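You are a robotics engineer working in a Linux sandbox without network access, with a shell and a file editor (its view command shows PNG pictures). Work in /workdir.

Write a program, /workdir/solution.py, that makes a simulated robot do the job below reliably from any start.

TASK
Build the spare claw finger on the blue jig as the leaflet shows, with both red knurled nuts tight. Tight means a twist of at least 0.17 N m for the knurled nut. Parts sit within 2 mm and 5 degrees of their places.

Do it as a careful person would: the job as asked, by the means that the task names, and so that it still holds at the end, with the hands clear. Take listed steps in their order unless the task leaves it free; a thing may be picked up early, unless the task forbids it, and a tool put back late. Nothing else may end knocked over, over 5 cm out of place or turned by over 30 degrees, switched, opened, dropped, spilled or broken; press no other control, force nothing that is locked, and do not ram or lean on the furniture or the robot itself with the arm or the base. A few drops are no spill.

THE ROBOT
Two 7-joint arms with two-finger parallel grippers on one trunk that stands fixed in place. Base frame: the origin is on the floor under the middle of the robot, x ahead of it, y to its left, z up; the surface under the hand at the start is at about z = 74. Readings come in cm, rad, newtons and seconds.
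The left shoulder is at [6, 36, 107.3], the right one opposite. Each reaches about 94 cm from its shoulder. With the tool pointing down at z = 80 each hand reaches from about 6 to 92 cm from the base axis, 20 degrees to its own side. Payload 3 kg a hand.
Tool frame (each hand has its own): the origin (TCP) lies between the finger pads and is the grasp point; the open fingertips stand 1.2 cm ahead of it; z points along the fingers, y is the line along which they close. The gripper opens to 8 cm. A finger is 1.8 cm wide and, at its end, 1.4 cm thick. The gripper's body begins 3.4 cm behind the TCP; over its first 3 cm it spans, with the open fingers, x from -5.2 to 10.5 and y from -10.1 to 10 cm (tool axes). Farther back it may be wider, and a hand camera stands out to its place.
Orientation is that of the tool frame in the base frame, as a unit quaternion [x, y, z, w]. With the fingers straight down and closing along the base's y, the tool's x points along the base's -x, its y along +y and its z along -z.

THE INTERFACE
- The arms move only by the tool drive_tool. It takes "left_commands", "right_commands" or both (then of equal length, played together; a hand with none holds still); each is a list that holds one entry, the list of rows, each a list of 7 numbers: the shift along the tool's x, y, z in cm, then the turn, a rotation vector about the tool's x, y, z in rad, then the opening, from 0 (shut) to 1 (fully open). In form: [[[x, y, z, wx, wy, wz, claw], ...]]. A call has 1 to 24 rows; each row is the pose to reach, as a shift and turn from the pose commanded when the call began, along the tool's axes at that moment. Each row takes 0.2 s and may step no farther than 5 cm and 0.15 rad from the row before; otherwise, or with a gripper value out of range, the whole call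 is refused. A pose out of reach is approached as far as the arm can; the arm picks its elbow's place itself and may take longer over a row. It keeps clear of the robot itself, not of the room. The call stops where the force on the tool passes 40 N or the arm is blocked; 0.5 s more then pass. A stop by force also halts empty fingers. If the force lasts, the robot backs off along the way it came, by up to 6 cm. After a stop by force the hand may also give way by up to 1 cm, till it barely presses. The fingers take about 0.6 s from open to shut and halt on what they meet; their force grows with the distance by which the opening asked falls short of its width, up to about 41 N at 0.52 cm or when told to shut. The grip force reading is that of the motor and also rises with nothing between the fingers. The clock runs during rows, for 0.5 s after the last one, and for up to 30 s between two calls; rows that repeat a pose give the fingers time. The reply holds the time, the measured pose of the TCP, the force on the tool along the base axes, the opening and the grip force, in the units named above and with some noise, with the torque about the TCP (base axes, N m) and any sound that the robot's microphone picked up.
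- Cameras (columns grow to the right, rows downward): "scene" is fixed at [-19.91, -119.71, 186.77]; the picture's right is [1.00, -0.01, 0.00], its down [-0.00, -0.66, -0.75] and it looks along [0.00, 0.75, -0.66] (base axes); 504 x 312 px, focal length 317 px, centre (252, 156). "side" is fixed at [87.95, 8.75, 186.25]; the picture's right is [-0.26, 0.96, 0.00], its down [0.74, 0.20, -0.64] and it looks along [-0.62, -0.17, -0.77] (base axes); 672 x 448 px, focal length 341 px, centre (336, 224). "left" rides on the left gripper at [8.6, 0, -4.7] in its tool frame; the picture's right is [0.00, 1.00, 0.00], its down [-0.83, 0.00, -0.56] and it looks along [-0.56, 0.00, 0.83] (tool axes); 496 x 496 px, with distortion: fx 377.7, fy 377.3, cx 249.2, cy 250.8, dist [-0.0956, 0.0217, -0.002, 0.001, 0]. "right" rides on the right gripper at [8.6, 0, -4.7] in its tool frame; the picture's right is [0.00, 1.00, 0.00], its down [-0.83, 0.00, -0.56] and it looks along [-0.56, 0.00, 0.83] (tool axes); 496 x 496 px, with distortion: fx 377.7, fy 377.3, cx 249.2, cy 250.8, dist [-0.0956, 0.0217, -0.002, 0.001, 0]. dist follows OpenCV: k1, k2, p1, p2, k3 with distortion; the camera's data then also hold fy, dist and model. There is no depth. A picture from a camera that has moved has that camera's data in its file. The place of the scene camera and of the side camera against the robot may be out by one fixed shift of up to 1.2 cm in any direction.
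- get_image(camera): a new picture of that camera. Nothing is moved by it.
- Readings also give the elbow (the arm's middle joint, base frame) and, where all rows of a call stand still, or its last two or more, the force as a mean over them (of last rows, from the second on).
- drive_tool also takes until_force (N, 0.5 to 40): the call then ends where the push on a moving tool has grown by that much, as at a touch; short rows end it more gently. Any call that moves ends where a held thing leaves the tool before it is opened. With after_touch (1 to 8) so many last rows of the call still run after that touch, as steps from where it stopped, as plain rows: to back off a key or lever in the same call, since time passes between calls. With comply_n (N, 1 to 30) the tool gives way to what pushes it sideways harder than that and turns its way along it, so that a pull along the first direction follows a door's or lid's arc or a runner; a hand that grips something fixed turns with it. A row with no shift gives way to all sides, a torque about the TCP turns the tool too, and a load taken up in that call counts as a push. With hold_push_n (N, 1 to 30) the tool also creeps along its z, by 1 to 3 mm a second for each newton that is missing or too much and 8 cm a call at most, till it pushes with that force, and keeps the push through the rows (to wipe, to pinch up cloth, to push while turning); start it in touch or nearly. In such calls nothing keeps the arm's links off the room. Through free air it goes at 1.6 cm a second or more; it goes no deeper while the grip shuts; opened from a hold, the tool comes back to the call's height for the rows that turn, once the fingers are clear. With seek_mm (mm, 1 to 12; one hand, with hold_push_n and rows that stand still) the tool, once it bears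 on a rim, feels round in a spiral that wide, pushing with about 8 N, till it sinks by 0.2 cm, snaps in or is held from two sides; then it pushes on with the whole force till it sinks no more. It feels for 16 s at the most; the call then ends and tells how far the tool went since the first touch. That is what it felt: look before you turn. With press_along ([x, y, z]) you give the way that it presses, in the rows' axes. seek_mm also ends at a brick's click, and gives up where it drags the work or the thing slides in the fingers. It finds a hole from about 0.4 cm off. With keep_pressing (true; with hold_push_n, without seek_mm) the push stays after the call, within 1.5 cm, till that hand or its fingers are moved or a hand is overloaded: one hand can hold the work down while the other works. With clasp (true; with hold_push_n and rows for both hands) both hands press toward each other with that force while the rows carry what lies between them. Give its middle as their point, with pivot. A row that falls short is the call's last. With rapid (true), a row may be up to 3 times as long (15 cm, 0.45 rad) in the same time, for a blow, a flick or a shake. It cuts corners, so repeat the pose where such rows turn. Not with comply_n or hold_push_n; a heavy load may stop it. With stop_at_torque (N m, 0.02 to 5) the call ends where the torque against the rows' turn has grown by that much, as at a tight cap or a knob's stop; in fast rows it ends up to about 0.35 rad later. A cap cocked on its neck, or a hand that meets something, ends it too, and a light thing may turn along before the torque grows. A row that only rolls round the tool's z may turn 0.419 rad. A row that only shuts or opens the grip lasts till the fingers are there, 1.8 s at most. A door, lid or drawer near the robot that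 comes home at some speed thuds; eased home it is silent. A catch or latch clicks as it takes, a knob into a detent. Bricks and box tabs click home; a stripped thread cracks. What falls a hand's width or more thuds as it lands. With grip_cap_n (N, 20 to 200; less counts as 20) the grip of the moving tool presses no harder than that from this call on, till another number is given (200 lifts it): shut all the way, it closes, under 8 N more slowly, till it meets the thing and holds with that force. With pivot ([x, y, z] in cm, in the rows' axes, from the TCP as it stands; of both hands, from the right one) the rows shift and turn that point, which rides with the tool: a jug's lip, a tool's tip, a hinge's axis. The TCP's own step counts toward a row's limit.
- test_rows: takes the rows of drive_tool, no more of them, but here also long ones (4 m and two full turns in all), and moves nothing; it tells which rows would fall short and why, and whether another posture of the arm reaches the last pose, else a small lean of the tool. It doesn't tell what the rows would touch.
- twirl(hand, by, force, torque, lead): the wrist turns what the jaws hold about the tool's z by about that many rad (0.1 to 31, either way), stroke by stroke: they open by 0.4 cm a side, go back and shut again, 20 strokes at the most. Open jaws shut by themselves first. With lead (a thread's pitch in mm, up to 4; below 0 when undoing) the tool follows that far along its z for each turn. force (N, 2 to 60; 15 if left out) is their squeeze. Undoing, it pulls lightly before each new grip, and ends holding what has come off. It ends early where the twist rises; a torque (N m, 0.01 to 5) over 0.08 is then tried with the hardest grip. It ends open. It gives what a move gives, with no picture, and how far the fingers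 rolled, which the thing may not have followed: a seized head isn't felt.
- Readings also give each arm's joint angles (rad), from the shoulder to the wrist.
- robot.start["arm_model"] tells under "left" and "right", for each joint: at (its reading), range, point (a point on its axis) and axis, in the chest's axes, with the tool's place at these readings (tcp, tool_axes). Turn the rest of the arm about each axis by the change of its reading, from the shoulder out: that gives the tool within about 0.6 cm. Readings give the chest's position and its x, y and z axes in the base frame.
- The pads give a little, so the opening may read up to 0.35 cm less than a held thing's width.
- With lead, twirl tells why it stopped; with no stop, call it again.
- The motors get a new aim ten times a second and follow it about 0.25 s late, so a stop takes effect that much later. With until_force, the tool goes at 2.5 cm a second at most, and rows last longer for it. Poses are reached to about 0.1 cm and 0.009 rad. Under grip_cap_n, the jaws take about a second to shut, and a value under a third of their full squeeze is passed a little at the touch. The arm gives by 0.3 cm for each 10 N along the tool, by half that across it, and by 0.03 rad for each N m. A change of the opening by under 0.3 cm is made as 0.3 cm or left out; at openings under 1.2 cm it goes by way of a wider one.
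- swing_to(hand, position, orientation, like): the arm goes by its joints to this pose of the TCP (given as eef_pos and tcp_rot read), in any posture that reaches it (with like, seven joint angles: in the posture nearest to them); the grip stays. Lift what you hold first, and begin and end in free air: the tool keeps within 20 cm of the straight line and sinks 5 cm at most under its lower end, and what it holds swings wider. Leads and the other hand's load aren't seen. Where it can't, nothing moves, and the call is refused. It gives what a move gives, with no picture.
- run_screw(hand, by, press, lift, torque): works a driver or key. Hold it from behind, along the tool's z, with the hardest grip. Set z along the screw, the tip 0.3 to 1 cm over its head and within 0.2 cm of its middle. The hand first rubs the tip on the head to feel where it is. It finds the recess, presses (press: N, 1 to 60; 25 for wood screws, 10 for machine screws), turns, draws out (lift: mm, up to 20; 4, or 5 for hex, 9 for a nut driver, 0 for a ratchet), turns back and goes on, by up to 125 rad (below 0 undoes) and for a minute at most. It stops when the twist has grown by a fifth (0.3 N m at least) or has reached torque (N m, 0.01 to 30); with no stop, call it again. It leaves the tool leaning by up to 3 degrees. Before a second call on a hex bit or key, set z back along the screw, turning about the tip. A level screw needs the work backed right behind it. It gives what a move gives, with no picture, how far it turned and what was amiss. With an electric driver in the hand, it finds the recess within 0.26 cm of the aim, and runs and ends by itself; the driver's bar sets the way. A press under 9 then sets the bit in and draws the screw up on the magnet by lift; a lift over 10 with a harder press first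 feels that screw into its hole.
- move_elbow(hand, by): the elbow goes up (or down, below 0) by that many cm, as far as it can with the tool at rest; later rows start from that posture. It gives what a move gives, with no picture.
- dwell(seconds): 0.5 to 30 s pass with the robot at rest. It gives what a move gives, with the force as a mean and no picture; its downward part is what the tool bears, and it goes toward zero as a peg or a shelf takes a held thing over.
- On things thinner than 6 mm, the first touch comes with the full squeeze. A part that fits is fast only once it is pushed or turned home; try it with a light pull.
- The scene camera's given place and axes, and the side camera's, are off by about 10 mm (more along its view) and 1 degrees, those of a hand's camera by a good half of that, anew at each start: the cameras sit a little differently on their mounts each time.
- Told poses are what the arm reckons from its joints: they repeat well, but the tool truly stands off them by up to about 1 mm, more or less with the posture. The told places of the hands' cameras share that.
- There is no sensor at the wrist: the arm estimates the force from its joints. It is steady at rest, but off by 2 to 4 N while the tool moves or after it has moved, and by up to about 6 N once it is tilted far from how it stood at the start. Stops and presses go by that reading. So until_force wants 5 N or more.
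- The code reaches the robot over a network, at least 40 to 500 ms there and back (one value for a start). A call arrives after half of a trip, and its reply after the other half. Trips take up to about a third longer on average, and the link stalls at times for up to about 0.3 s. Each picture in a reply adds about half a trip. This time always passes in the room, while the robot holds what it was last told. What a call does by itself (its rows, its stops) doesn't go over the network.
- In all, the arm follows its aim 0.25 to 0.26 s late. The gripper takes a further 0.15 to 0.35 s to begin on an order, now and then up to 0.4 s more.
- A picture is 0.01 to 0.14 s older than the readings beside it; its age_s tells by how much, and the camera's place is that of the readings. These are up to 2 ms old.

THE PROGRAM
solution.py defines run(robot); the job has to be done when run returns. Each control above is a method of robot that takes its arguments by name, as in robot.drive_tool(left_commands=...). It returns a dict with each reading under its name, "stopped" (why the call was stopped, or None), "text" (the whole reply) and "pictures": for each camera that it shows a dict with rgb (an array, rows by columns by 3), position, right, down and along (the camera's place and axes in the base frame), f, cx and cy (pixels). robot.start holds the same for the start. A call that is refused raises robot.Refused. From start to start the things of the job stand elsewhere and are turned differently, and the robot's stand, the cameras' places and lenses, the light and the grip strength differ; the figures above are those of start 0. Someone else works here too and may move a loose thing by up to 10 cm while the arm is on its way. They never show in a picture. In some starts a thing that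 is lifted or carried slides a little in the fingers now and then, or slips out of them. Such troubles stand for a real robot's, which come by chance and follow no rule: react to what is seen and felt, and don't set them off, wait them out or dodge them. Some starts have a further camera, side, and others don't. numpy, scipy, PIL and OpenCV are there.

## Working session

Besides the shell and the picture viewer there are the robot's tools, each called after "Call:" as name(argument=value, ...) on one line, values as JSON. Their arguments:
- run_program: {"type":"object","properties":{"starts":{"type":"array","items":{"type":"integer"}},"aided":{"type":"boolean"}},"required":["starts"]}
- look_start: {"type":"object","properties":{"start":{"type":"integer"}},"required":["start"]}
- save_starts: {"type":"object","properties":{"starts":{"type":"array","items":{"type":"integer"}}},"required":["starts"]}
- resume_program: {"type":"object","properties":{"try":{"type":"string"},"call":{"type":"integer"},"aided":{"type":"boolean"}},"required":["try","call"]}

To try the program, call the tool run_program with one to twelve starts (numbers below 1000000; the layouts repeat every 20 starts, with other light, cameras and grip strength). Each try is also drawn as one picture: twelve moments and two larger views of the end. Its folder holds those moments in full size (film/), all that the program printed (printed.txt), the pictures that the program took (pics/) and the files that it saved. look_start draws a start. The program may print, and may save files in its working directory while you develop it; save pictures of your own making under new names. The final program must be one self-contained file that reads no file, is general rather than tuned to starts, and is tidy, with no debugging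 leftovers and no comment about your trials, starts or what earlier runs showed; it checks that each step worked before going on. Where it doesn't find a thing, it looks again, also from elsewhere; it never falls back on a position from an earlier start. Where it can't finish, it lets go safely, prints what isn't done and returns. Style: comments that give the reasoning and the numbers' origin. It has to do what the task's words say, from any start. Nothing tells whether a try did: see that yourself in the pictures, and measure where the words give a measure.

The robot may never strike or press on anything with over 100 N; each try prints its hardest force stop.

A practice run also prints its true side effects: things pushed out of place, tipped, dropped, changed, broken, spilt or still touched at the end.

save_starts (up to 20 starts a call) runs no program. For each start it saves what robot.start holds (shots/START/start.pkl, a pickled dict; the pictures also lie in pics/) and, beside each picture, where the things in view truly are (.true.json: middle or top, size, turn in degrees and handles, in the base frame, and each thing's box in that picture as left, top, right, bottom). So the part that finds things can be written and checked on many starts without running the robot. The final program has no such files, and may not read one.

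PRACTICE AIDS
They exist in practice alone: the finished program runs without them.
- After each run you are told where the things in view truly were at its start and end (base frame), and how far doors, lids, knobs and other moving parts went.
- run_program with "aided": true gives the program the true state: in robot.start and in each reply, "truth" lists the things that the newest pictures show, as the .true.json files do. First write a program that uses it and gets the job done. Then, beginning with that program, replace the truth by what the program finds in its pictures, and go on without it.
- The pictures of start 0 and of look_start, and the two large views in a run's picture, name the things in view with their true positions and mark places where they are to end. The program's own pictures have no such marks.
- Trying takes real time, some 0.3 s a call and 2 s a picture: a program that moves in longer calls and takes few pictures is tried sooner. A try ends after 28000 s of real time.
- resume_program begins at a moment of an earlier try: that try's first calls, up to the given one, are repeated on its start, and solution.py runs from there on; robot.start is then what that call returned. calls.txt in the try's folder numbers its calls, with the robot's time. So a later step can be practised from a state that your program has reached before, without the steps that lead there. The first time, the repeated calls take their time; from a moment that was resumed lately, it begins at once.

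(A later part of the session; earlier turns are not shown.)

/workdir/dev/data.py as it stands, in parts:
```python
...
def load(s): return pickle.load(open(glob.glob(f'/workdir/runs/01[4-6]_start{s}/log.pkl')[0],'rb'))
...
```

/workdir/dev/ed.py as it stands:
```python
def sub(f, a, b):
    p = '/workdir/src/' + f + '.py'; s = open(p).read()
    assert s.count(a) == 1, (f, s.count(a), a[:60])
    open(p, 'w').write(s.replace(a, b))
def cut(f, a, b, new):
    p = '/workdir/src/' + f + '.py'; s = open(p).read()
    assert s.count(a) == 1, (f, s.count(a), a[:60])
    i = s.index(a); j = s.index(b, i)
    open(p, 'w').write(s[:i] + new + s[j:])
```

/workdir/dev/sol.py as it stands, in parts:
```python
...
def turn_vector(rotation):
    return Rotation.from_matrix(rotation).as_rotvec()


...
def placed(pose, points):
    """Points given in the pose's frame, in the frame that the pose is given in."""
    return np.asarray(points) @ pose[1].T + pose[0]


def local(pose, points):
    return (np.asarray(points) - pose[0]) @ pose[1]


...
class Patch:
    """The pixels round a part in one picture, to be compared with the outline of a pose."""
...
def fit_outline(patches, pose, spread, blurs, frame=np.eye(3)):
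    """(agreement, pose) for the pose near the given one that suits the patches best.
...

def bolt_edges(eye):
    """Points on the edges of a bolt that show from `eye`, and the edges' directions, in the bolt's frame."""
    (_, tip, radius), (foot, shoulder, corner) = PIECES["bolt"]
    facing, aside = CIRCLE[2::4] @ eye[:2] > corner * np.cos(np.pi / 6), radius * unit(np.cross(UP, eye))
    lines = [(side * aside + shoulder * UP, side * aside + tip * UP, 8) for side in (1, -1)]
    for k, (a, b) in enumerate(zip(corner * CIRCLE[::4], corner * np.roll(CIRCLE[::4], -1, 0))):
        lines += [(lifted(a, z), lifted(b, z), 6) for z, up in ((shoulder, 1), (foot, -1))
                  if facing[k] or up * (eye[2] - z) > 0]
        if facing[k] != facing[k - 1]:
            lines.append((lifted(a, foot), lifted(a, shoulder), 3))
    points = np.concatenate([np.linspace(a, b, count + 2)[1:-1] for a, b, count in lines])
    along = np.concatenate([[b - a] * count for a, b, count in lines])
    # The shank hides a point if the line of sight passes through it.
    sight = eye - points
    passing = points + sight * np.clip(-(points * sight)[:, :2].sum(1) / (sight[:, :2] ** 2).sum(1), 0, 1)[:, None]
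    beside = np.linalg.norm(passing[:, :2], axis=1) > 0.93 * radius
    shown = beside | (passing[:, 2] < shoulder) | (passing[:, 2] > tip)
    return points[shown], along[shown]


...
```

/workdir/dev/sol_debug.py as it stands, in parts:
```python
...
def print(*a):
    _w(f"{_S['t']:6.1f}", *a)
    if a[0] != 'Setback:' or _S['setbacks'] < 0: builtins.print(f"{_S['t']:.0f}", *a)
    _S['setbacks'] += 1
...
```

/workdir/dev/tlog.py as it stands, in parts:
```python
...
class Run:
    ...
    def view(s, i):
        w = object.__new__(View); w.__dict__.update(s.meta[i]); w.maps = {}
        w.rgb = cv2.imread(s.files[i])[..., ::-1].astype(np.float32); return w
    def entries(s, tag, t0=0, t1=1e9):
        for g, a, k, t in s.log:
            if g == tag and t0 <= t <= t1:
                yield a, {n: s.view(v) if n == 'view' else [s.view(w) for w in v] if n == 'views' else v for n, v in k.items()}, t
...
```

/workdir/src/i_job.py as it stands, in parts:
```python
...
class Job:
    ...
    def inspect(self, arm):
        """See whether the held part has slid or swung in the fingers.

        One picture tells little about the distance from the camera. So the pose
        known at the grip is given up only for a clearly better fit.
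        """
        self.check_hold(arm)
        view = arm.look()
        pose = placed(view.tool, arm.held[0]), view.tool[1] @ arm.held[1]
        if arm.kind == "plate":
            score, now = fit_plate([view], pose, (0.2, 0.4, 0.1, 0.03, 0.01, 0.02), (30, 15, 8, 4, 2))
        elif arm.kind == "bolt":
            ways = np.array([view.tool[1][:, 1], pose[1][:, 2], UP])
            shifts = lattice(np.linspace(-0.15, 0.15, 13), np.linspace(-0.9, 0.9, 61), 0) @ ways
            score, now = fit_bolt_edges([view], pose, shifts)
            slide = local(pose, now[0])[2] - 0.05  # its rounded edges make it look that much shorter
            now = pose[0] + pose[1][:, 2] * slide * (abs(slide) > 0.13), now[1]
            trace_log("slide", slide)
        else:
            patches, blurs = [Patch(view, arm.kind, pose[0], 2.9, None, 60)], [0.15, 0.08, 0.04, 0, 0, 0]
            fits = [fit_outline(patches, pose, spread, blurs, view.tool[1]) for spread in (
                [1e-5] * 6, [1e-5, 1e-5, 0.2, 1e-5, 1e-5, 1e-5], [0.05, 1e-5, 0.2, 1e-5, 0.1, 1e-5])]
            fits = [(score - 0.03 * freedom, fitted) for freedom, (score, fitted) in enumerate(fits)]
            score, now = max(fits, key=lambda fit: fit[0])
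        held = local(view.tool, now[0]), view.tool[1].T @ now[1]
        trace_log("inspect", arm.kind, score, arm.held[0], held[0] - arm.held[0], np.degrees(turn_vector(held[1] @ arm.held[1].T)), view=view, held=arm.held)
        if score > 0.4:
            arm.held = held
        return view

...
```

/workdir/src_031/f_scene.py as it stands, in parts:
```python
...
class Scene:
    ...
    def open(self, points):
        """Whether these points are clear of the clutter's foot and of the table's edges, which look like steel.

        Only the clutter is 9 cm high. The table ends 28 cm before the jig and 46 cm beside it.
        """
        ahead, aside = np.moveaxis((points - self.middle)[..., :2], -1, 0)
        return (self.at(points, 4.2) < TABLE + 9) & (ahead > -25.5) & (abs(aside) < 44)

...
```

```bash
cd /workdir/dev; cp -r ../src ../src_037; python - <<'E'
from ed import *
cut('i_job', "            patches, blurs = [Patch(view, arm.kind, pose[0], 2.9, None, 60)]", "        held = local(view.tool, now[0])",
"""            score, now = fit_held(arm.kind, view, pose)
""")
sub('e_parts', '''def bolt_edges(eye):''', '''def fit_held(kind, view, pose):
    """(score, pose) of a part in the fingers that was gripped at this pose and may have slid or swung since.

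    In one picture, 1 mm of error in the camera's place looks like a slide of 1 mm or a swing of 8 degrees.
    So a change has to suit clearly better, and a slide into the hand, against gravity, counts by half.
    """
    patches, frame, fits = [Patch(view, kind, pose[0], 2.9, None, 60)], view.tool[1], []
    for handicap, start, slide, swing in ((0, 0, 0, 0), (0.03, 0, 0.2, 0), (0.06, 0.6, 0.2, 0), (0.06, 1.2, 0.2, 0),
                                          (0.14, 0, 0.2, 0.1)):
        spread = np.array([swing / 2, 0, slide, 0, swing, 0]) + 1e-5
        score, now = fit_outline(patches, (pose[0] + start * frame[:, 2], pose[1]), spread,
                                 [0.15, 0.08, 0.04, 0, 0, 0], frame)
        inward = min(0, (now[0] - pose[0]) @ frame[:, 2])
        fits.append((score - handicap, (now[0] - frame[:, 2] * inward / 2, now[1])))
    return max(fits, key=lambda fit: fit[0])


def bolt_edges(eye):''')
E
grep -n "def inspect" -A32 ../src/i_job.py; ./build.sh; cat > t17.py <<'E'
from tlog import *
N = {'spacer':'black spacer','bushing':'pivot bushing','roller':'grip roller','nut':'knurled nut'}
out=[]
runs=[d.split('/')[-2] for d in sorted(glob.glob('/workdir/runs/0*/log.pkl')) if d.split('/')[-2][:3] in ('023','024','028','029','032','037')]
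for run in runs[int(sys.argv[1])::2]:
    r=Run(run)
    for a,k,t in r.entries('inspect'):
        kind=a[0]
        if kind not in N: continue
        v=k['view']; held=k['held']
        T=[x for x in v.truth if x['name']==N[kind]]
        pose = placed(v.tool, held[0]), v.tool[1] @ held[1]
        if not T: continue
        tr=min(T,key=lambda x:np.linalg.norm(x['centre']-pose[0]))
        if np.linalg.norm(tr['centre']-pose[0])>2.5: continue
        s,p=fit_held(kind,v,pose)
        out.append(dict(run=run,t=t,kind=kind,tilt=tr['tilt'],score=s,ptilt=np.degrees(np.arccos(min(1,abs(p[1][2,2])))),shift=(p[0]-pose[0])@v.tool[1],err=(p[0]-tr['centre'])@v.tool[1], swing=np.degrees(np.linalg.norm(turn_vector(p[1]@pose[1].T)))))
pickle.dump(out,open(f'insq{sys.argv[1]}.pkl','wb'))
E
export OMP_NUM_THREADS=1; python t17.py 0 & python t17.py 1; wait; python - <<'E'
import pickle, numpy as np
np.set_printoptions(suppress=True, precision=2, linewidth=200)
D=pickle.load(open('insq0.pkl','rb'))+pickle.load(open('insq1.pkl','rb'))
for kind in ('roller','bushing','spacer','nut'):
    ex=np.array([d['err'] for d in D if d['kind']==kind]); print(kind,len(ex),'x rms %.3f z mean %.3f sd %.3f  >.15: %d'%(np.sqrt((ex[:,0]**2).mean()),ex[:,2].mean(),ex[:,2].std(),(abs(ex[:,2])>.15).sum()))
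for d in D:
    if d['swing']>1 or abs(d['err'][2])>.15 or abs(d['shift'][2])>.25: print(d['run'],int(d['t']),d['kind'],'%.2f'%d['score'],d['shift'],d['err'],'swing %.0f'%d['swing'],d['tilt'])
E
```

```text
340:    def inspect(self, arm):
341-        """See whether the held part has slid or swung in the fingers.
342-
343-        One picture tells little about the distance from the camera. So the pose
344-        known at the grip is given up only for a clearly better fit.
345-        """
346-        self.check_hold(arm)
347-        view = arm.look()
348-        pose = placed(view.tool, arm.held[0]), view.tool[1] @ arm.held[1]
349-        if arm.kind == "plate":
350-            score, now = fit_plate([view], pose, (0.2, 0.4, 0.1, 0.03, 0.01, 0.02), (30, 15, 8, 4, 2))
351-        elif arm.kind == "bolt":
352-            ways = np.array([view.tool[1][:, 1], pose[1][:, 2], UP])
353-            shifts = lattice(np.linspace(-0.15, 0.15, 13), np.linspace(-0.9, 0.9, 61), 0) @ ways
354-            score, now = fit_bolt_edges([view], pose, shifts)
355-            slide = local(pose, now[0])[2] - 0.05  # its rounded edges make it look that much shorter
356-            now = pose[0] + pose[1][:, 2] * slide * (abs(slide) > 0.13), now[1]
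357-            trace_log("slide", slide)
358-        else:
359-            score, now = fit_held(arm.kind, view, pose)
360-        held = local(view.tool, now[0]), view.tool[1].T @ now[1]
361-        trace_log("inspect", arm.kind, score, arm.held[0], held[0] - arm.held[0], np.degrees(turn_vector(held[1] @ arm.held[1].T)), view=view, held=arm.held)
362-        if score > 0.4:
363-            arm.held = held
364-        return view
365-
366-    def put_down(self, arm):
367-        """Set the held part on a free spot before the jig: upright if the hand can lean that far, else flat."""
368-        kind, scene = arm.kind, self.scene()
369-        scene.add(placed(self.jig, lifted(box(-25, 15, 13, 45), 2.6)))  # the plates' board
370-        spots = self.jig[0] + FREE_AREA + lattice([0, -3], [-2, 2, -6, 5], [0])
371-        spot = min(spots, key=lambda spot: [round(float(scene.at(spot, margin)), 1) for margin in (3.5, 5.5)])
372-
roller 94 x rms 0.088 z mean -0.027 sd 0.064  >.15: 3
bushing 72 x rms 0.072 z mean -0.010 sd 0.053  >.15: 0
spacer 108 x rms 0.070 z mean 0.003 sd 0.059  >.15: 6
nut 314 x rms 0.075 z mean 0.018 sd 0.047  >.15: 2
023_start40 1013 nut 0.84 [ 0. -0.  0.] [-0.03 -0.    0.16] swing 0 25
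023_start42 431 roller 0.84 [-0. -0. -0.] [-0.05 -0.05 -0.2 ] swing 0 4
023_start55 974 roller 0.76 [0.   0.   0.31] [ 0.14 -0.04 -0.05] swing 0 19
024_start37 591 nut 0.87 [0. 0. 0.] [ 0.12 -0.05 -0.16] swing 0 8
024_start48 240 spacer 0.91 [-0.    0.    0.34] [-0.06  0.08  0.16] swing 0 0
024_start48 252 spacer 0.95 [0. 0. 0.] [-0.08  0.08  0.17] swing 0 0
024_start48 266 spacer 0.95 [0. 0. 0.] [-0.13  0.09  0.24] swing 0 0
024_start48 292 spacer 0.90 [0. 0. 0.] [-0.06 -0.02 -0.17] swing 0 0
024_start53 249 spacer 0.79 [-0.  0. -0.] [-0.06  0.13 -0.15] swing 0 0
028_start73 366 roller 0.87 [-0.  -0.   0.3] [-0.24 -0.02  0.06] swing 0 3
029_start80 1157 nut 0.89 [ 0.   -0.    0.25] [-0.05 -0.02  0.03] swing 0 0
023_start59 917 nut 0.63 [-0.   -0.    0.29] [ 0.02 -0.05 -0.01] swing 0 0
024_start45 522 roller 0.86 [-0.   -0.    0.36] [-0.08 -0.01  0.02] swing 0 0
024_start45 593 bushing 0.75 [ 0.   -0.    1.46] [-0.06  0.03 -0.02] swing 0 1
024_start45 609 bushing 0.76 [-0.   -0.    0.98] [-0.07  0.05 -0.02] swing 0 0
024_start45 630 bushing 0.76 [-0.   -0.    0.55] [-0.05  0.04  0.03] swing 0 0
024_start59 366 roller 0.88 [0. 0. 0.] [-0.05 -0.   -0.27] swing 0 178
024_start59 418 roller 0.95 [0. 0. 0.] [ 0.08 -0.   -0.18] swing 0 179
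032_start49 1252 spacer 0.74 [-0.  -0.  -0.1] [-0.01 -0.01 -0.17] swing 0 4
```

```bash
cd /workdir; sed -n '72,78p;98,116p;148,167p' runs/037_start104/log.txt | cut -c1-230; echo; sed -n '58,68p' runs/037_start110/log.txt | cut -c1-230; echo; sed -n '120,132p' runs/037_start108/log.txt | cut -c1-230; echo;  sed -n '6,24p' runs/037_start111/log.txt | cut -c1-230
```

```text
 344.6 sits: spacer 0.72 [ 0.05  0.   -0.05] 3.03 | TRUE [ 0.   -0.04  0.01] y28 t0
 344.6 == call 257 done 5 [] [ 0.2 -0.4 -0.3  2.8 -0.2  0.8 -1.6] [ 0.2  0.8  0.5  1.7 -0.5  0.8 -0.8]
 355.9 locate: roller 0.62 [ 47.82 -26.56  76.45] z[0. 0. 1.] x-0 | TRUE [ 2.58  7.66 -0.25] y160 t90
 355.9 grip: build it in 3.50 [ 47.82 -26.56  77.05] z[-0. -0. -1.] x-1 
 358.5 last look: 0.00 [-0.   -0.01 -0.  ] 
 358.5 Setback: the roller has been moved
 358.5 == call 269 done 5 [] [ 0.2 -0.4 -0.3  2.8 -0.2  0.8 -1.6] [-0.5  0.3  0.6  2.6 -0.6  0.3 -2.5]
 474.8 jig: [ 0.02 -0.03] -0.01 False 
 474.8 sits: roller 0.72 [-0.03  0.11  0.01] 4.30 | TRUE [0.01 0.08 0.02] y73 t180
 474.8 == call 354 done 6 [] [ 0.6 -0.6 -0.8  2.7 -0.5  0.9 -1.3] [ 0.1  0.5  0.4  2.1 -0.4  0.6 -1. ]
 486.0 locate: bushing 0.88 [ 65.65 -15.5   75.23] z[-0.8   0.06  0.59] x9 | TRUE [ 0.05 -0.   -0.03] y-101 t127
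 486.0 grip: pass it over 2.90 [ 65.07 -15.45  76.56] z[-0.41  0.03 -0.91] x175 
 496.4 last look: 0.90 [ 0.02  0.01 -0.  ] 
 500.8 at grip: 0.07 [-0.01  0.07  0.01] 
 505.3    !! ['stopped in row 6 (right hand): the held thing left the tool; the commanded pose is now the measured one']
 505.3 Setback: the right hand did not get where it was sent
 505.3 == call 373 done 6 [] [ 0.6 -0.6 -0.8  2.7 -0.5  0.9 -1.3] [0.1 0.6 0.2 1.8 0.2 1.1 0. ]
 518.2 jig: [-0.   -0.02] -0.01 False 
 518.2 audit: 
 518.2 == call 383 done 3 [3, 4, 5] [ 1.2  0.4 -0.7  1.9  0.4  1.1  0.3] [-0.1 -0.4  0.1  2.8  0.1  0.8 -1.7]
 529.7 jig: [0.01 0.02] -0.00 False 
 529.7 sits: spacer 0.68 [ 0.06  0.04 -0.03] 4.32 | TRUE [ 0.02 -0.01  0.02] y-39 t0
 535.1 jig: [-0.02  0.06] 0.03 False 
 535.1 sits: spacer 0.71 [ 0.04  0.05 -0.05] 3.26 | TRUE [-0.02 -0.03  0.01] y28 t0
 540.7 jig: [0.01 0.  ] -0.01 False 
 540.7 sits: roller 0.73 [-0.05  0.12 -0.03] 3.62 | TRUE [0.02 0.06 0.02] y73 t180
 703.7 sits: plate 0.75 [-0.02  0.08  0.03] 0.45 | TRUE [ 0.06 -0.03 -0.  ] y-90 t0
 703.7 == call 524 done 8 [] [ 0.4  0.3  0.1  2.  -0.1  0.8  0.3] [-0.3 -0.5  0.2  2.8  0.1  0.8 -1.7]
 717.0 locate: nut 0.91 [ 52.1  -24.67  75.83] z[0. 0. 1.] x0 | TRUE [-0.   -0.03 -0.03] y103 t0
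 717.0 grip: build it in 3.60 [ 52.1  -24.67  76.63] z[-0. -0. -1.] x10 
 721.5 last look: 0.88 [-0.01  0.    0.  ] 
 725.9 at grip: 0.05 [ 0.04 -0.01 -0.01] 
 730.2    !! ['stopped in row 6 (right hand): the held thing left the tool; the commanded pose is now the measured one']
 730.2 Setback: the right hand did not get where it was sent
 730.2 == call 544 done 8 [] [ 0.1 -0.4 -0.3  2.8 -0.1  0.8 -1.6] [-0.5  0.6  0.9  2.2 -0.8  0.7 -2.5]
 743.1 jig: [-0.01 -0.02] -0.01 False 
 743.1 audit: 
 743.1 == call 554 done 8 [] [0.5 0.3 0.1 1.9 0.1 1.1 0.5] [-0.9 -0.7  0.9  2.7  0.6  0.9 -2.1]
 758.1 survey: nut [ 58.05 -24.16  75.86] nut [ 52.99 -22.13  75.94] {} 
 770.8 locate: nut 0.92 [ 52.96 -22.11  75.83] z[-0.  0.  1.] x-0 | TRUE [0.04 0.01 0.07] y108 t4
 770.8 grip: build it in 3.60 [ 52.96 -22.11  77.13] z[ 0. -0. -1.] x-4 
 773.3 last look: 0.91 [-0.    0.02  0.  ] 
 777.6 at grip: 0.07 [ 0.02 -0.02 -0.06] 
 782.5 inspect: nut 0.89 [-0.01 -0.    1.24] [-0.  0. -0.] [ 0.  0. -0.] | TRUE [ 0.01  0.04 -0.03] y136 t4
 782.5 jig: [-0. -0.] 0.02 False 
 788.4 touch: [ 0.03 -0.02 -0.09] 

 289.8 jig: [0.04 0.05] 0.06 False 
 289.8 sits: spacer 0.70 [ 0.1  -0.04 -0.09] 3.72 | TRUE [ 0.04  0.04 -0.01] y-13 t0
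 289.8 == call 211 done 5 [] [-0.4 -0.4  0.1  2.7  0.1  0.8 -1.9] [ 0.2  0.9  0.7  1.5 -0.7  0.9 -0.7]
 302.0 locate: roller 0.60 [ 44.66 -18.48  75.12] z[1.   0.05 0.02] x-81 | TRUE [-6.66 -3.42 -0.02] y-31 t90
 302.0 Setback: the roller is not where it was seen
 302.0 == call 220 done 5 [] [-0.4 -0.4  0.1  2.7  0.1  0.8 -1.9] [-0.7  0.5  1.   2.5 -0.8  0.6 -2.1]
 314.3 survey: nut [ 50.29 -17.23  75.91] nut [47.91 -4.81 74.8 ] roller [ 38.09 -21.78  75.13] bushing [ 44.8  -13.6   74.79] {} 
 327.9 locate: roller 0.91 [ 38.04 -21.89  75.09] z[0.52 0.86 0.  ] x-31 | TRUE [-0.04 -0.01  0.01] y-31 t90
 327.9 grip: pass it over 3.50 [ 37.47 -22.83  75.54] z[ 0.  0. -1.] x-121 
 336.7 last look: 0.89 [ 0.   -0.   -0.01] 
 341.5 at grip: 0.02 [0.01 0.01 0.01] 

 752.4 jig: [0.03 0.05] -0.04 False 
 752.4 sits: nut 0.85 [-0.   -0.01  0.01] 3.53 | TRUE [-0.01 -0.02 -0.04] y-93 t0
 752.4 == call 407 done 9 [] [-0.2 -0.3 -0.4  2.6 -0.1  0.8 -2. ] [ 0.4  0.8  0.4  1.6 -0.4  0.8 -2.2]
 762.0 locate: nut 0.00 [48.65  4.54 74.34] z[-0.07  0.46  0.88] x-1 | TRUE [-6.85  3.96  0.36] y44 t180
 762.0 Setback: the nut is not where it was seen
 762.0 == call 416 done 9 [] [-0.2 -0.3 -0.4  2.6 -0.1  0.8 -2. ] [ 0.8  0.4 -0.   2.2  0.   0.5  0.4]
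 776.1 survey: nut [41.88  8.48 74.95] {} 
 787.6 locate: nut 0.83 [41.8   8.55 74.77] z[ 0.04 -0.03 -1.  ] x3 | TRUE [-0.   -0.05 -0.07] y44 t180
 787.6 grip: pass it over 3.60 [41.78  8.57 75.42] z[ 0.04 -0.03 -1.  ] x-36 
 792.2 last look: 0.77 [-0.01 -0.01 -0.  ] 
 797.6 at grip: 0.11 [ 0.09  0.03 -0.06] 
 805.9 inspect: nut 0.81 [-0.05  0.    0.59] [-0.  0. -0.] [0. 0. 0.] | TRUE [-0.01 -0.02  0.02] y0 t88
 817.5 hand over: 0.10 0.95 89.27 [0.   1.   0.02] 

  66.7 locate: bolt 0.48 [67.87 -5.8  74.8 ] z[ 0.16 -0.95 -0.25] x12 | TRUE [-0.07  0.2   0.1 ] y-82 t77
  66.7 grip: pass it over 1.90 [68.05 -5.37 75.88] z[-0.26 -0.01 -0.97] x103 
  79.6 last look: 0.52 [0.01 0.01 0.05] 
  83.8 at grip: 0.03 [ 0.01 -0.03  0.01] 
  94.0 slide: 0.64 
  94.0 inspect: bolt 0.35 [-0.4  -0.    1.06] [-0.63 -0.    0.1 ] [-38.54  -0.     6.  ] | TRUE [ 0.11 -0.02 -0.05] y-66 t129
 104.0 hand over: 0.09 2.00 49.42 [-0.    0.76  0.65] 
 107.8 Setback: the fingers shut to 0.97 cm, which is not the bolt's width
 107.8 == call 74 done 0 [] [-0.1 -0.1  0.4  2.6  1.4  0.8 -2.3] [-0.6  0.9  1.1  2.5 -0.4 -0.1 -1. ]
 115.6 slide: 0.58 
 115.6 inspect: bolt 0.41 [-0.4  -0.    1.06] [-0.57 -0.    0.09] [-41.5   -0.     6.46] | TRUE [ 0.13 -0.01 -0.1 ] y95 t88
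 121.3 put down: [ 90. 180.] [ 0.07  0.01 -0.19] 
 135.5 survey: nut [ 54.74 -17.11  75.9 ] nut [ 53.78 -12.81  75.91] roller [ 49.41 -16.92  75.33] bushing [ 63.9  -21.12  76.38] spacer [ 55.97 -25.43  76.14] spacer [ 61.27 -32.51  75.04] bolt [51.13 -7.53 74.57] {'bolt': 1} 
 159.9 survey: bolt [52.03  4.87 74.62] {} 
 173.4 locate: bolt 0.53 [52.39  4.9  74.4 ] z[ 1.   -0.01 -0.05] x168 | TRUE [-0.09  0.   -0.  ] y1 t93
 173.4 grip: pass it over 1.90 [51.99  4.9  75.33] z[-0.05  0.   -1.  ] x179 
 183.7 last look: 0.55 [-0.01 -0.   -0.03] 
 187.9 at grip: 0.04 [-0.03 -0.02 -0.01] 
 195.3 slide: -0.05 
```

```bash
cd /workdir; cat src/g_arm.py
```

```text
# ---------------------------------------------------------------------------
# The arms
# ---------------------------------------------------------------------------
CRUISE = TABLE + 7.6  # on its way nothing of a hand is lower: a nut on a bolt's tip stands 7.3 high
SWING_HEIGHT = CRUISE + 9  # on a swing by its joints the arm may sink by 5 cm, and the hand may lean
TOUCH = 6  # N; the force estimate is off by up to 4 N
PITCH = 0.1  # of the bolts' M6 thread
NEUTRAL = [0, -0.4, 0, 2.6, 0, 0.9, -1.5]  # either arm's joint angles at its parking place, with the elbow up


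class Setback(Exception):
    """Something did not go as planned; the step is to be tried again."""


# Points on the gripper's body, the box behind it, the camera's stalk and the wrist, 3 mm too big.
BODY = np.concatenate([
    lattice(np.linspace(-2.3, 2.3, 7), np.linspace(-10.4, 10.4, 28), [-3.2]),
    lattice([-3, 3], np.linspace(-10.4, 10.4, 12), [-6, -9]),
    lattice(np.linspace(-5.5, -2.9, 4), np.linspace(-1.9, 1.9, 6), [-4.4]),
    lattice([-5.5], np.linspace(-1.9, 1.9, 6), np.linspace(-5, -9, 6)),
    lattice(np.linspace(3, 9.6, 10), np.linspace(-2.5, 2.5, 8), [-3.2]),
    lattice([10.8], np.linspace(-2.5, 2.5, 8), [-5, -7, -9]),
    *(lifted(CIRCLE[::2] * radius, z) for radius, z in ((5.5, -11), (6, -15), (9, -21), (9, -28)))])


def hand_points(opening, width=None):
    """Points on the hand, in the tool frame; with `width`, on all that the fingers pass in shutting to it."""
    inner = (opening if width is None else width) / 2
    levels = ((1.2, 0.55, 1.4), (0.85, 0.9, 1.4), (0.3, 0.9, 1.5), (-0.3, 0.9, 1.7),
              (-1.0, 1.0, 1.95), (-1.8, 1.05, 2.3), (-2.6, 1.05, 2.7))  # z, half width, thickness
    return np.concatenate([BODY] + [
        lattice(np.linspace(-half, half, 5), side * np.linspace(inner, opening / 2 + thick, 6), [z])
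        for side in (-1, 1) for z, half, thick in levels])


def upright_tool(yaw, pitch=0.0):
    """Fingers down, turned by yaw (0: the camera toward the robot), then pitched about the line of closing."""
    return yawed(yaw) @ DOWN @ turn([0, pitch, 0])


def backed(pose, by):
    return pose[0] - pose[1][:, 2] * by, pose[1]


def raised(pose, by):
    return pose[0] + UP * by, pose[1]


def wrapped(angle, period=2 * np.pi):
    return (angle + period / 2) % period - period / 2


class Arm:
    def __init__(self, robot, side):
        self.robot, self.side, self.sign = robot, side, 1 if side == "left" else -1
        self.shoulder = np.array([6, 36 * self.sign, 107.3])
        self.read(robot.start)
        self.ranges = np.array(robot.start["arm_model"][side]["range"], float)
        self.opening = 8.0
        self.mount = np.zeros(6)  # how the camera sits off its told place
        self.bias = None  # how far off the other arm this one reckons places near the jig
        self.kind = self.held = self.held_width = None  # what it holds; that thing's pose in the tool frame and width
        self.refusals = 0  # how often it has tried to get rid of that thing after a setback

    def read(self, reply):
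        self.pose = (np.array(reply[self.side + "_eef_pos"], float),
                     Rotation.from_quat(reply[self.side + "_tcp_rot"]).as_matrix())
        self.width, self.squeeze = reply[self.side + "_width"], reply[self.side + "_finger_force"]
        self.joints = np.array(reply[self.side + "_joint angles"], float)
        return reply

    def look(self):
        return View(self.robot.get_image(camera=self.side)["pictures"][self.side], self.mount, self.width)

    def drive(self, steps, **options):
        rows = [[*map(float, step), self.opening / 8] for step in steps]
        return self.read(self.robot.drive_tool(**{self.side + "_commands": [rows]}, **options))

    def set_fingers(self, opening, **options):
        self.opening = float(np.clip(opening, 0, 8))
        self.drive([np.zeros(6)], **options)

    def roll(self, by, **options):
        """Turn slowly about the tool's z."""
        self.drive([(0, 0, 0, 0, 0, angle) for angle in np.linspace(0, by, 20)[1:]], **options)

    def twirl(self, by, torque):
        """Turn a nut on with the hardest grip. Returns how far the fingers rolled and whether the torque was met."""
        reply = self.read(self.robot.twirl(hand=self.side, by=float(by), force=60, torque=torque, lead=10 * PITCH))
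        self.opening = self.width
        trace_log("twirl", by, torque, self.pose[0], [l for l in reply["text"].split("\n") if not l.startswith(("left_", "right_", "chest", "t:"))])
        return float(reply["fingers rolled"]), "rose to the torque" in reply["text"]

    def swing(self, pose):
        """Go by the joints to a pose, in the posture nearest to the neutral one, if that can be done."""
        with suppress(self.robot.Refused):
            self.read(self.robot.swing_to(hand=self.side, position=pose[0].tolist(), like=NEUTRAL,
                                          orientation=Rotation.from_matrix(pose[1]).as_quat().tolist()))
        trace_log("swing", self.side, self.joints, self.off(pose))

    def cramped(self):
        """Over many moves the arm's own choice of its elbow's place can drift till a joint nears its end."""
        return abs(self.joints[2]) > 1.5 or abs(self.joints[:6, None] - self.ranges[:6]).min() < 0.12

    def holds(self):
        """The pads give, so the opening reads up to 0.35 less than the part's width."""
        return -0.4 < self.width - self.held_width < 0.3

    def let_go(self, by=1.0):
        self.set_fingers(self.width + by)
        self.kind = self.held = None

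    def points(self):
        """Points on the hand and on what it holds, in the tool frame."""
        if self.kind is None:
            return hand_points(max(self.opening, self.width))
        return np.concatenate([hand_points(self.width), placed(self.held, corners_of(self.kind))])

    def middle_yaw(self, position):
        """The yaw at which the last joint is in the middle of its range of +-2.87 rad."""
        x, y, _ = position - self.shoulder
        return np.arctan2(y, x) - self.sign * np.pi / 4

    def angles(self, pose):
        """The pose as position, lean and yaw. Moving these evenly never winds the wrist past its end."""
        lean = pointing(-pose[1][:, 2])
        middle = self.middle_yaw(pose[0])
        yaw = middle + wrapped(turn_vector(lean.T @ pose[1] @ DOWN)[2] - middle)
        return np.r_[pose[0], turn_vector(lean)[:2], yaw]

    def allows(self, pose):
        """The last joint must not be wound up, and the elbow neither folded nor stretched to its end."""
        wrist = backed(pose, 21)[0] - self.shoulder
        return (abs(self.angles(pose)[5] - self.middle_yaw(pose[0])) < 2.6
                and np.linalg.norm(wrist[:2]) > 26.5 and np.linalg.norm(wrist) < 78)

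    def leaning(self, position):
        """The lean that an upright tool needs to reach there: wrist outward near the shoulder, inward far from it."""
        outward = (position - self.shoulder) * (1, 1, 0)
        distance = np.linalg.norm(outward)
        return turn(np.cross(UP, unit(outward)) * np.clip((np.clip(distance, 31, 75) - distance) / 20, -0.4, 0.4))

    def path(self, stops, stride=4.0):
        """Poses, one a row, from the present one through the stops. Corners are held for a row."""
        poses, here = [], self.angles(self.pose)
        for there in map(self.angles, stops):
            way = there - here
            count = int(max(np.linalg.norm(way[:3]) / stride, np.linalg.norm(way[3:]) / 0.115)) + 1
            poses += poses[-1:]
            poses += [(a[:3], turn([*a[3:5], 0]) @ upright_tool(a[5])) for a in np.linspace(here, there, count + 1)[1:]]
            here = there
        return poses

    def steps(self, poses):
        """The poses as shifts and turns from the present one; turns count on past half a circle."""
        steps = [np.zeros(6)]
        for position, axes in poses:
            short = turn_vector(self.pose[1].T @ axes)
            steps.append(np.r_[local(self.pose, position), min(
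                short, short - 2 * np.pi * unit(short), key=lambda v: np.linalg.norm(v - steps[-1][3:]))])
        return steps[1:]

    def off(self, pose):
        return np.linalg.norm(pose[0] - self.pose[0]), np.linalg.norm(turn_vector(self.pose[1].T @ pose[1]))

    def reaches(self, stops):
        steps = self.steps(self.path(stops))
        rows = [[*map(float, steps[i]), self.opening / 8] for i in np.linspace(0, len(steps) - 1, 20).astype(int)]
        try:
            return "would fall short" not in self.robot.test_rows(**{self.side + "_commands": [rows]})["text"]
        except self.robot.Refused:
            return False

    def follow(self, stops, stride=4.0, **options):
        """Go through the stops; False if the arm was stopped or fell short."""
        poses = self.path(stops, stride)
        for first in range(0, len(poses), 24):
            reply = self.drive(self.steps(poses[first:first + 24]), **options)
            distance, angle = self.off(poses[first:first + 24][-1])
            if "out of reach" in reply["text"]:
                # Later rows count from the aim that it has not reached, so that is taken back within reach.
                inward = unit((np.array([55, 0, 0]) - self.pose[0]) * (1, 1, 0))
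                self.drive([np.r_[4.5 * inward @ self.pose[1], 0, 0, 0]])
                return False
            if reply["stopped"] or distance > 0.7 or angle > 0.03:
                return False
        return True

    def go(self, *stops, stride=4.0):
        if not self.follow(stops, stride):
            raise Setback(f"the {self.side} hand did not get where it was sent")

    def settle(self, pose):
        """Go to a pose near by as exactly as the arm can: to about 0.6 mm and 7 mrad."""
        for _ in range(3):
            distance, angle = self.off(pose)
            if distance < 0.075 and angle < 0.008:
                break
            self.go(pose, stride=1.5)

    def feel(self, pose, stride=0.15):
        """Go slowly toward the pose and stop at a touch. Returns how far the tool is from it then."""
        self.follow([pose], stride, until_force=TOUCH)
        return self.off(pose)[0]

    def aloft(self, pose, floor=CRUISE):
        return raised(pose, max(0, floor - placed(pose, self.points())[:, 2].min()))

    def route(self, goal, scene, *further):
        """Stops that lead up, across and down to the goal, clear of all things and within reach, or None.

        The arm must also be able to go on from there through the poses `further`.
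        """
        points, tests = self.points(), 0
        for extra, back in ((0, 0), (2.5, 0), (2.5, 6), (0, -5), (6, 12)):
            ends = [self.aloft(pose, CRUISE + extra) for pose in (self.pose, goal)]
            # The clutter stands behind the work, so a detour leads toward the robot; one round the shoulder leads away.
            stops = ends[:1] + [(at - (back, 0, 0), axes) for at, axes in ends if back] + ends[1:]
            stops = [pose for pose in stops if max(self.off(pose)) > 0.02 or pose is stops[-1]]
            lift = len(self.path(ends[:1]))
            if self.allows(goal) and tests < 4 and (scene is None or all(
                    scene.room(placed(pose, points), 0.35) > 0.2 for pose in self.path(stops)[lift::2])):
                stops += [goal] * bool(goal[0][2] < stops[-1][0][2] - 0.02)
                if self.reaches(stops + list(further)):
                    return stops
                tests += 1
        return None

    def travel(self, goal, scene):
        stops = self.route(goal, scene)
        if stops is None:
            raise Setback(f"the {self.side} hand has no clear way")
        self.go(*stops)


def viewpoint(target, yaw, distance, pitch=0.0):
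    """The tool pose from which the target is in the middle of the picture."""
    axes = upright_tool(yaw, pitch)
    return np.asarray(target) - axes @ (CAMERA_AT + CAMERA_AXES[:, 2] * distance), axes
```

```bash
cd /workdir; sed -n '543,800p' src/i_job.py
```

```text
                    return self.tight.add(step)
        raise Setback("the nut does not get tight")

    def build_part(self, step):
        """One round for a small part: it is built in, or brought into a state from which it can be."""
        then = self.pick(*self.locate(STEPS[step][0]))
        if then == BUILD:
            self.insert(step)
        elif then == PASS:
            self.hand_over()
            self.put_down(self.left)
        else:
            self.put_down(self.right)

    # -- the plates ---------------------------------------------------------
    def plates_round(self, area):
        """The plates near a place that are not built in."""
        middle = self.jig[0] + area
        views = self.views_from(self.use(self.left), [viewpoint(middle, np.radians(yaw), 32, pitch)
                                                      for yaw, pitch in ((0, 0.2), (-90, 0.4))])
        self.clutter.note(views, self.jig)
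        return [pose for pose in find_plates(views, middle, 22)
                if all(np.linalg.norm(pose[0] - seat[0]) > 0.35 for _, seat in self.built())]

    def take_plate(self, pose):
        """Take the plate that was seen at this pose by its bar, as deep as the room under it allows."""
        arm, views = self.use(self.left), []
        self.plates = [other for other in self.plates if other is not pose]
        scene, arm.opening = self.scene(), WIDTH["plate"] + 1.8

        def tool_over(plate, yaw):
            tool = placed(plate, PLATE_GRIP), plate[1] @ upright_tool(yaw)
            return raised(tool, max(0, 0.08 - scene.room(placed(tool, hand_points(arm.opening)[len(BODY):]), 0.2)))

        yaw = next((yaw for yaw in (-np.pi / 2, np.pi / 2) if arm.allows(tool_over(pose, yaw))), -np.pi / 2)
        for above in (13, 4.5):
            arm.travel(raised(tool_over(pose, yaw), above), scene)
            views.append(arm.look())
            share, pose = fit_plate(views, pose, reaches=(20, 10, 4, 2))
            pose = levelled(views, pose)
            trace_log("plate", share, pose, views=views)
            if min(share, fit_plate(views[-1:], pose, reaches=(2,))[0]) < 0.4:
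                self.plates = []
                raise Setback("the plate has been moved")
        tool = tool_over(pose, yaw)
        # The fingertips have to reach 2 mm down the plate's edges.
        if local(pose, backed(tool, -1.2)[0])[2] > -0.2 or self.failures % 3 == 2 and pose[0][2] < RAILS_TOP:
            return self.drag(arm, "plate", pose, scene)
        arm.settle(raised(tool, 2.0))
        short = arm.feel(tool, 0.25)
        trace_log("at grip", short, arm.pose[0] - tool[0])
        if short > 0.9:
            self.plates = []
            raise Setback("the fingers met something beside the plate")
        self.close_on(arm, "plate", pose, WIDTH["plate"])
        arm.go(raised(arm.pose, 1.5), stride=0.5)
        return pose

    def carrying_plate_at(self, pose):
        """The pose of the left tool at which its plate has this pose."""
        axes = pose[1] @ self.left.held[1].T
        return pose[0] - axes @ self.left.held[0], axes

    def put_plate_down(self, arm):
        """Lay the held plate back on its rails."""
        free = [rest for rest in self.rests if all(np.linalg.norm(rest[0] - pose[0]) > 3 for pose in self.plates)]
        rest = free[-1] if free else (placed(self.jig, FREE_AREA + UP * PLATE_THICK), self.jig[1])
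        arm.travel(arm.aloft(self.carrying_plate_at(rest)), self.scene())
        self.inspect(arm)
        arm.go(raised(self.carrying_plate_at(rest), 1.2), stride=2)
        arm.feel(raised(self.carrying_plate_at(rest), -0.4))
        self.plates.append((placed(arm.pose, arm.held[0]), arm.pose[1] @ arm.held[1]))
        arm.let_go(1.2)
        arm.go(raised(arm.pose, 3), stride=1)

    def build_plate(self, step):
        """One round for a plate."""
        arm = self.left
        for area in (PLATES_AREA, (-5, 8, 0), PLATES_AREA + (-6, 12, 0)):
            self.plates = self.plates or self.plates_round(area)
        if not self.plates:
            raise Setback("no plate is to be seen")
        pose = self.take_plate(self.plates[-1])
        if abs(pose[0][2] - RAILS_TOP - PLATE_THICK) < 0.3 and pose[1][2, 2] > 0.999:
            self.rests.append(pose)
        scene = self.scene()
        for search in (0.13, 0.22, 0.3):
            # Before the jig the plain table is behind the plate in the picture.
            seat = self.seat(step, arm)
            arm.travel(arm.aloft(self.carrying_plate_at((placed(seat, (-10, 0, 0)), seat[1]))), scene)
            self.inspect(arm)
            if placed(arm.held, PLATE_GRIP * (1, 1, 0))[2] > 0.6:
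                # It hangs by the fingertips; from the rails it can be gripped deeper.
                return self.put_plate_down(arm)
            arm.travel(arm.aloft(self.carrying_plate_at(seat)), scene)
            if self.lower(arm, self.carrying_plate_at(seat), BOLT_TIP + PLATE_THICK - STEPS[step][1][2], search, 0.008):
                break
        else:
            raise Setback("the plate does not go over the bolts")
        self.unsure.add(step)
        arm.let_go(1.2)
        arm.go(raised(arm.pose, 3), stride=1)

    # -- the whole ----------------------------------------------------------
    def confirm(self, step):
        """Count a step as done if its part is seen to sit; else get ready to do it again.

        The limits are the job's 2 mm and 5 degrees, less where the pictures allow it, more where they do not.
        """
        kind = STEPS[step][0]
        arm = self.use(self.left if kind == "plate" else self.right)
        pose, seat = self.seen_in_place(step, arm), self.seat(step, arm)
        high = pose[0][2] - seat[0][2] if pose else np.inf
        square = (pose and np.linalg.norm((pose[0] - seat[0])[:2]) < 0.3
                  and pose[1][2, 2] > np.cos(np.radians(2.5 if kind == "plate" else 8)))
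        # A nut that is down but gives no proof must not keep the other one waiting for ever.
        if square and -0.35 < high < 0.2 and (kind != "nut" or step in self.tight or self.pulls[step] > 2):
            self.unsure.remove(step)
            self.done.add(step)
        elif square and kind == "nut" and high < NUT_TRAVEL + 0.2:
            arm.opening = WIDTH["nut"] + 0.9
            arm.travel(raised(self.nut_grip(step, high), 2.5), self.scene())
            if arm.feel(self.nut_grip(step, high), 0.25) > 0.4:
                raise Setback("the fingers do not get round the nut")
            self.tighten(step, high)
            arm.go(raised(arm.pose, 3.5), stride=0.7)
        else:
            self.unsure.remove(step)
            self.tight.discard(step)
            self.doubt = True
            if pose is None:
                raise self.lost(f"the {kind} is not in its place")
            if kind == "plate":
                self.take_plate(pose)
            else:
                self.loose.append((kind, pose))
            raise Setback(f"the {kind} does not sit well")

    def audit(self):
        """After a mishap: find the jig anew, clear a stray plate away, and look again at what stands free."""
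        arm = self.use(self.left)
        views = self.views_from(arm, [viewpoint(self.jig[0], np.radians(yaw), 30, 0.2) for yaw in (-90, 0)])
        for view in views if track_jig(views, self.jig, True) is None else ():
            yaws = turn_vector(self.jig[1])[2] + np.radians(np.arange(-40, 40))
            self.jig = find_jig(view, self.jig[0], 20, yaws) or self.jig
        self.follow_jig(arm, views)
        trace_log("audit", views=views)
        for pose in find_plates(views, self.jig[0], 22):
            if (np.linalg.norm(pose[0] - self.jig[0]) < 17
                    and all(np.linalg.norm(pose[0] - seat[0]) > 0.5 for kind, seat in self.built() if kind == "plate")):
                self.take_plate(pose)
                return self.put_plate_down(arm)
        covered = max((step for step in self.done if STEPS[step][0] == "plate"), default=-1)
        free = {step for step in self.done if step > covered}
        self.done, self.unsure, self.doubt = self.done - free, self.unsure | free, False

    def recover(self, stuck):
        """Lift both hands clear, ease the arms' postures where needed, and set down what the hands still hold."""
        for arm in (self.left, self.right):
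            if arm.kind:
                arm.read(self.robot.dwell(seconds=0.5))
                arm.held_width = arm.width
                if arm.width < 0.15 or arm.refusals > 2:
                    # What has been lost may have fallen on the work.
                    self.doubt, self.stale, self.plates = True, True, []
                    if arm.width >= 0.15:
                        # It cannot be carried to its spot, so it is set down where it is.
                        arm.feel(raised(arm.pose, TABLE - arm.pose[0][2]), 0.4)
                    arm.let_go()
            elif arm.opening == 0 and arm.width >= 0.15:
                # This may be a nut on its thread.
                arm.let_go()
            if arm.off(arm.aloft(arm.pose))[0] > 0.1:
                arm.follow([arm.aloft(arm.pose)], stride=1)
        for arm in (self.left, self.right):
            arm.refusals += 1
            if arm.cramped() or stuck:
                self.park(arm)
        for arm in (self.left, self.right):
            if arm.kind:
                self.use(arm)
                (self.put_plate_down if arm.kind == "plate" else self.put_down)(arm)

    def advance(self):
        """Do the next thing that is needed."""
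        if self.jig is None:
            self.find_the_jig()
        elif self.right.bias is None:
            self.calibrate(self.left if self.left.bias is None else self.right)
        elif self.doubt:
            self.audit()
        elif self.unsure:
            for step in sorted(self.unsure):
                self.confirm(step)
        else:
            step = min(set(range(len(STEPS))) - self.done)
            (self.build_plate if STEPS[step][0] == "plate" else self.build_part)(step)

    def attempt(self, action, stuck):
        """Whether an action went through, begun with empty hands in free air."""
        try:
            self.recover(stuck)
            action()
            return True
        except (Setback, self.robot.Refused) as why:
            print("Setback:", why)
            return False

    def run(self):
        most = idle = 0
        while len(self.done) < len(STEPS) and idle < PATIENCE:
            trace_round(self)
            self.failures = 0 if self.attempt(self.advance, self.failures > 1) else self.failures + 1
            most, idle = (len(self.done), 0) if len(self.done) > most else (most, idle + 1)
        for _ in range(5):
            if self.attempt(lambda: self.park(self.left), False) and self.attempt(lambda: self.park(self.right), False):
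                break
        missing = [kind if step not in self.done else "tightening a nut" for step, (kind, _) in enumerate(STEPS)
                   if step not in (self.done & self.tight if kind == "nut" else self.done)]
        print("Not done: " + ", ".join(missing) if missing else "The finger is built and both nuts are tight.")


def run(robot):
    Job(robot).run()
```

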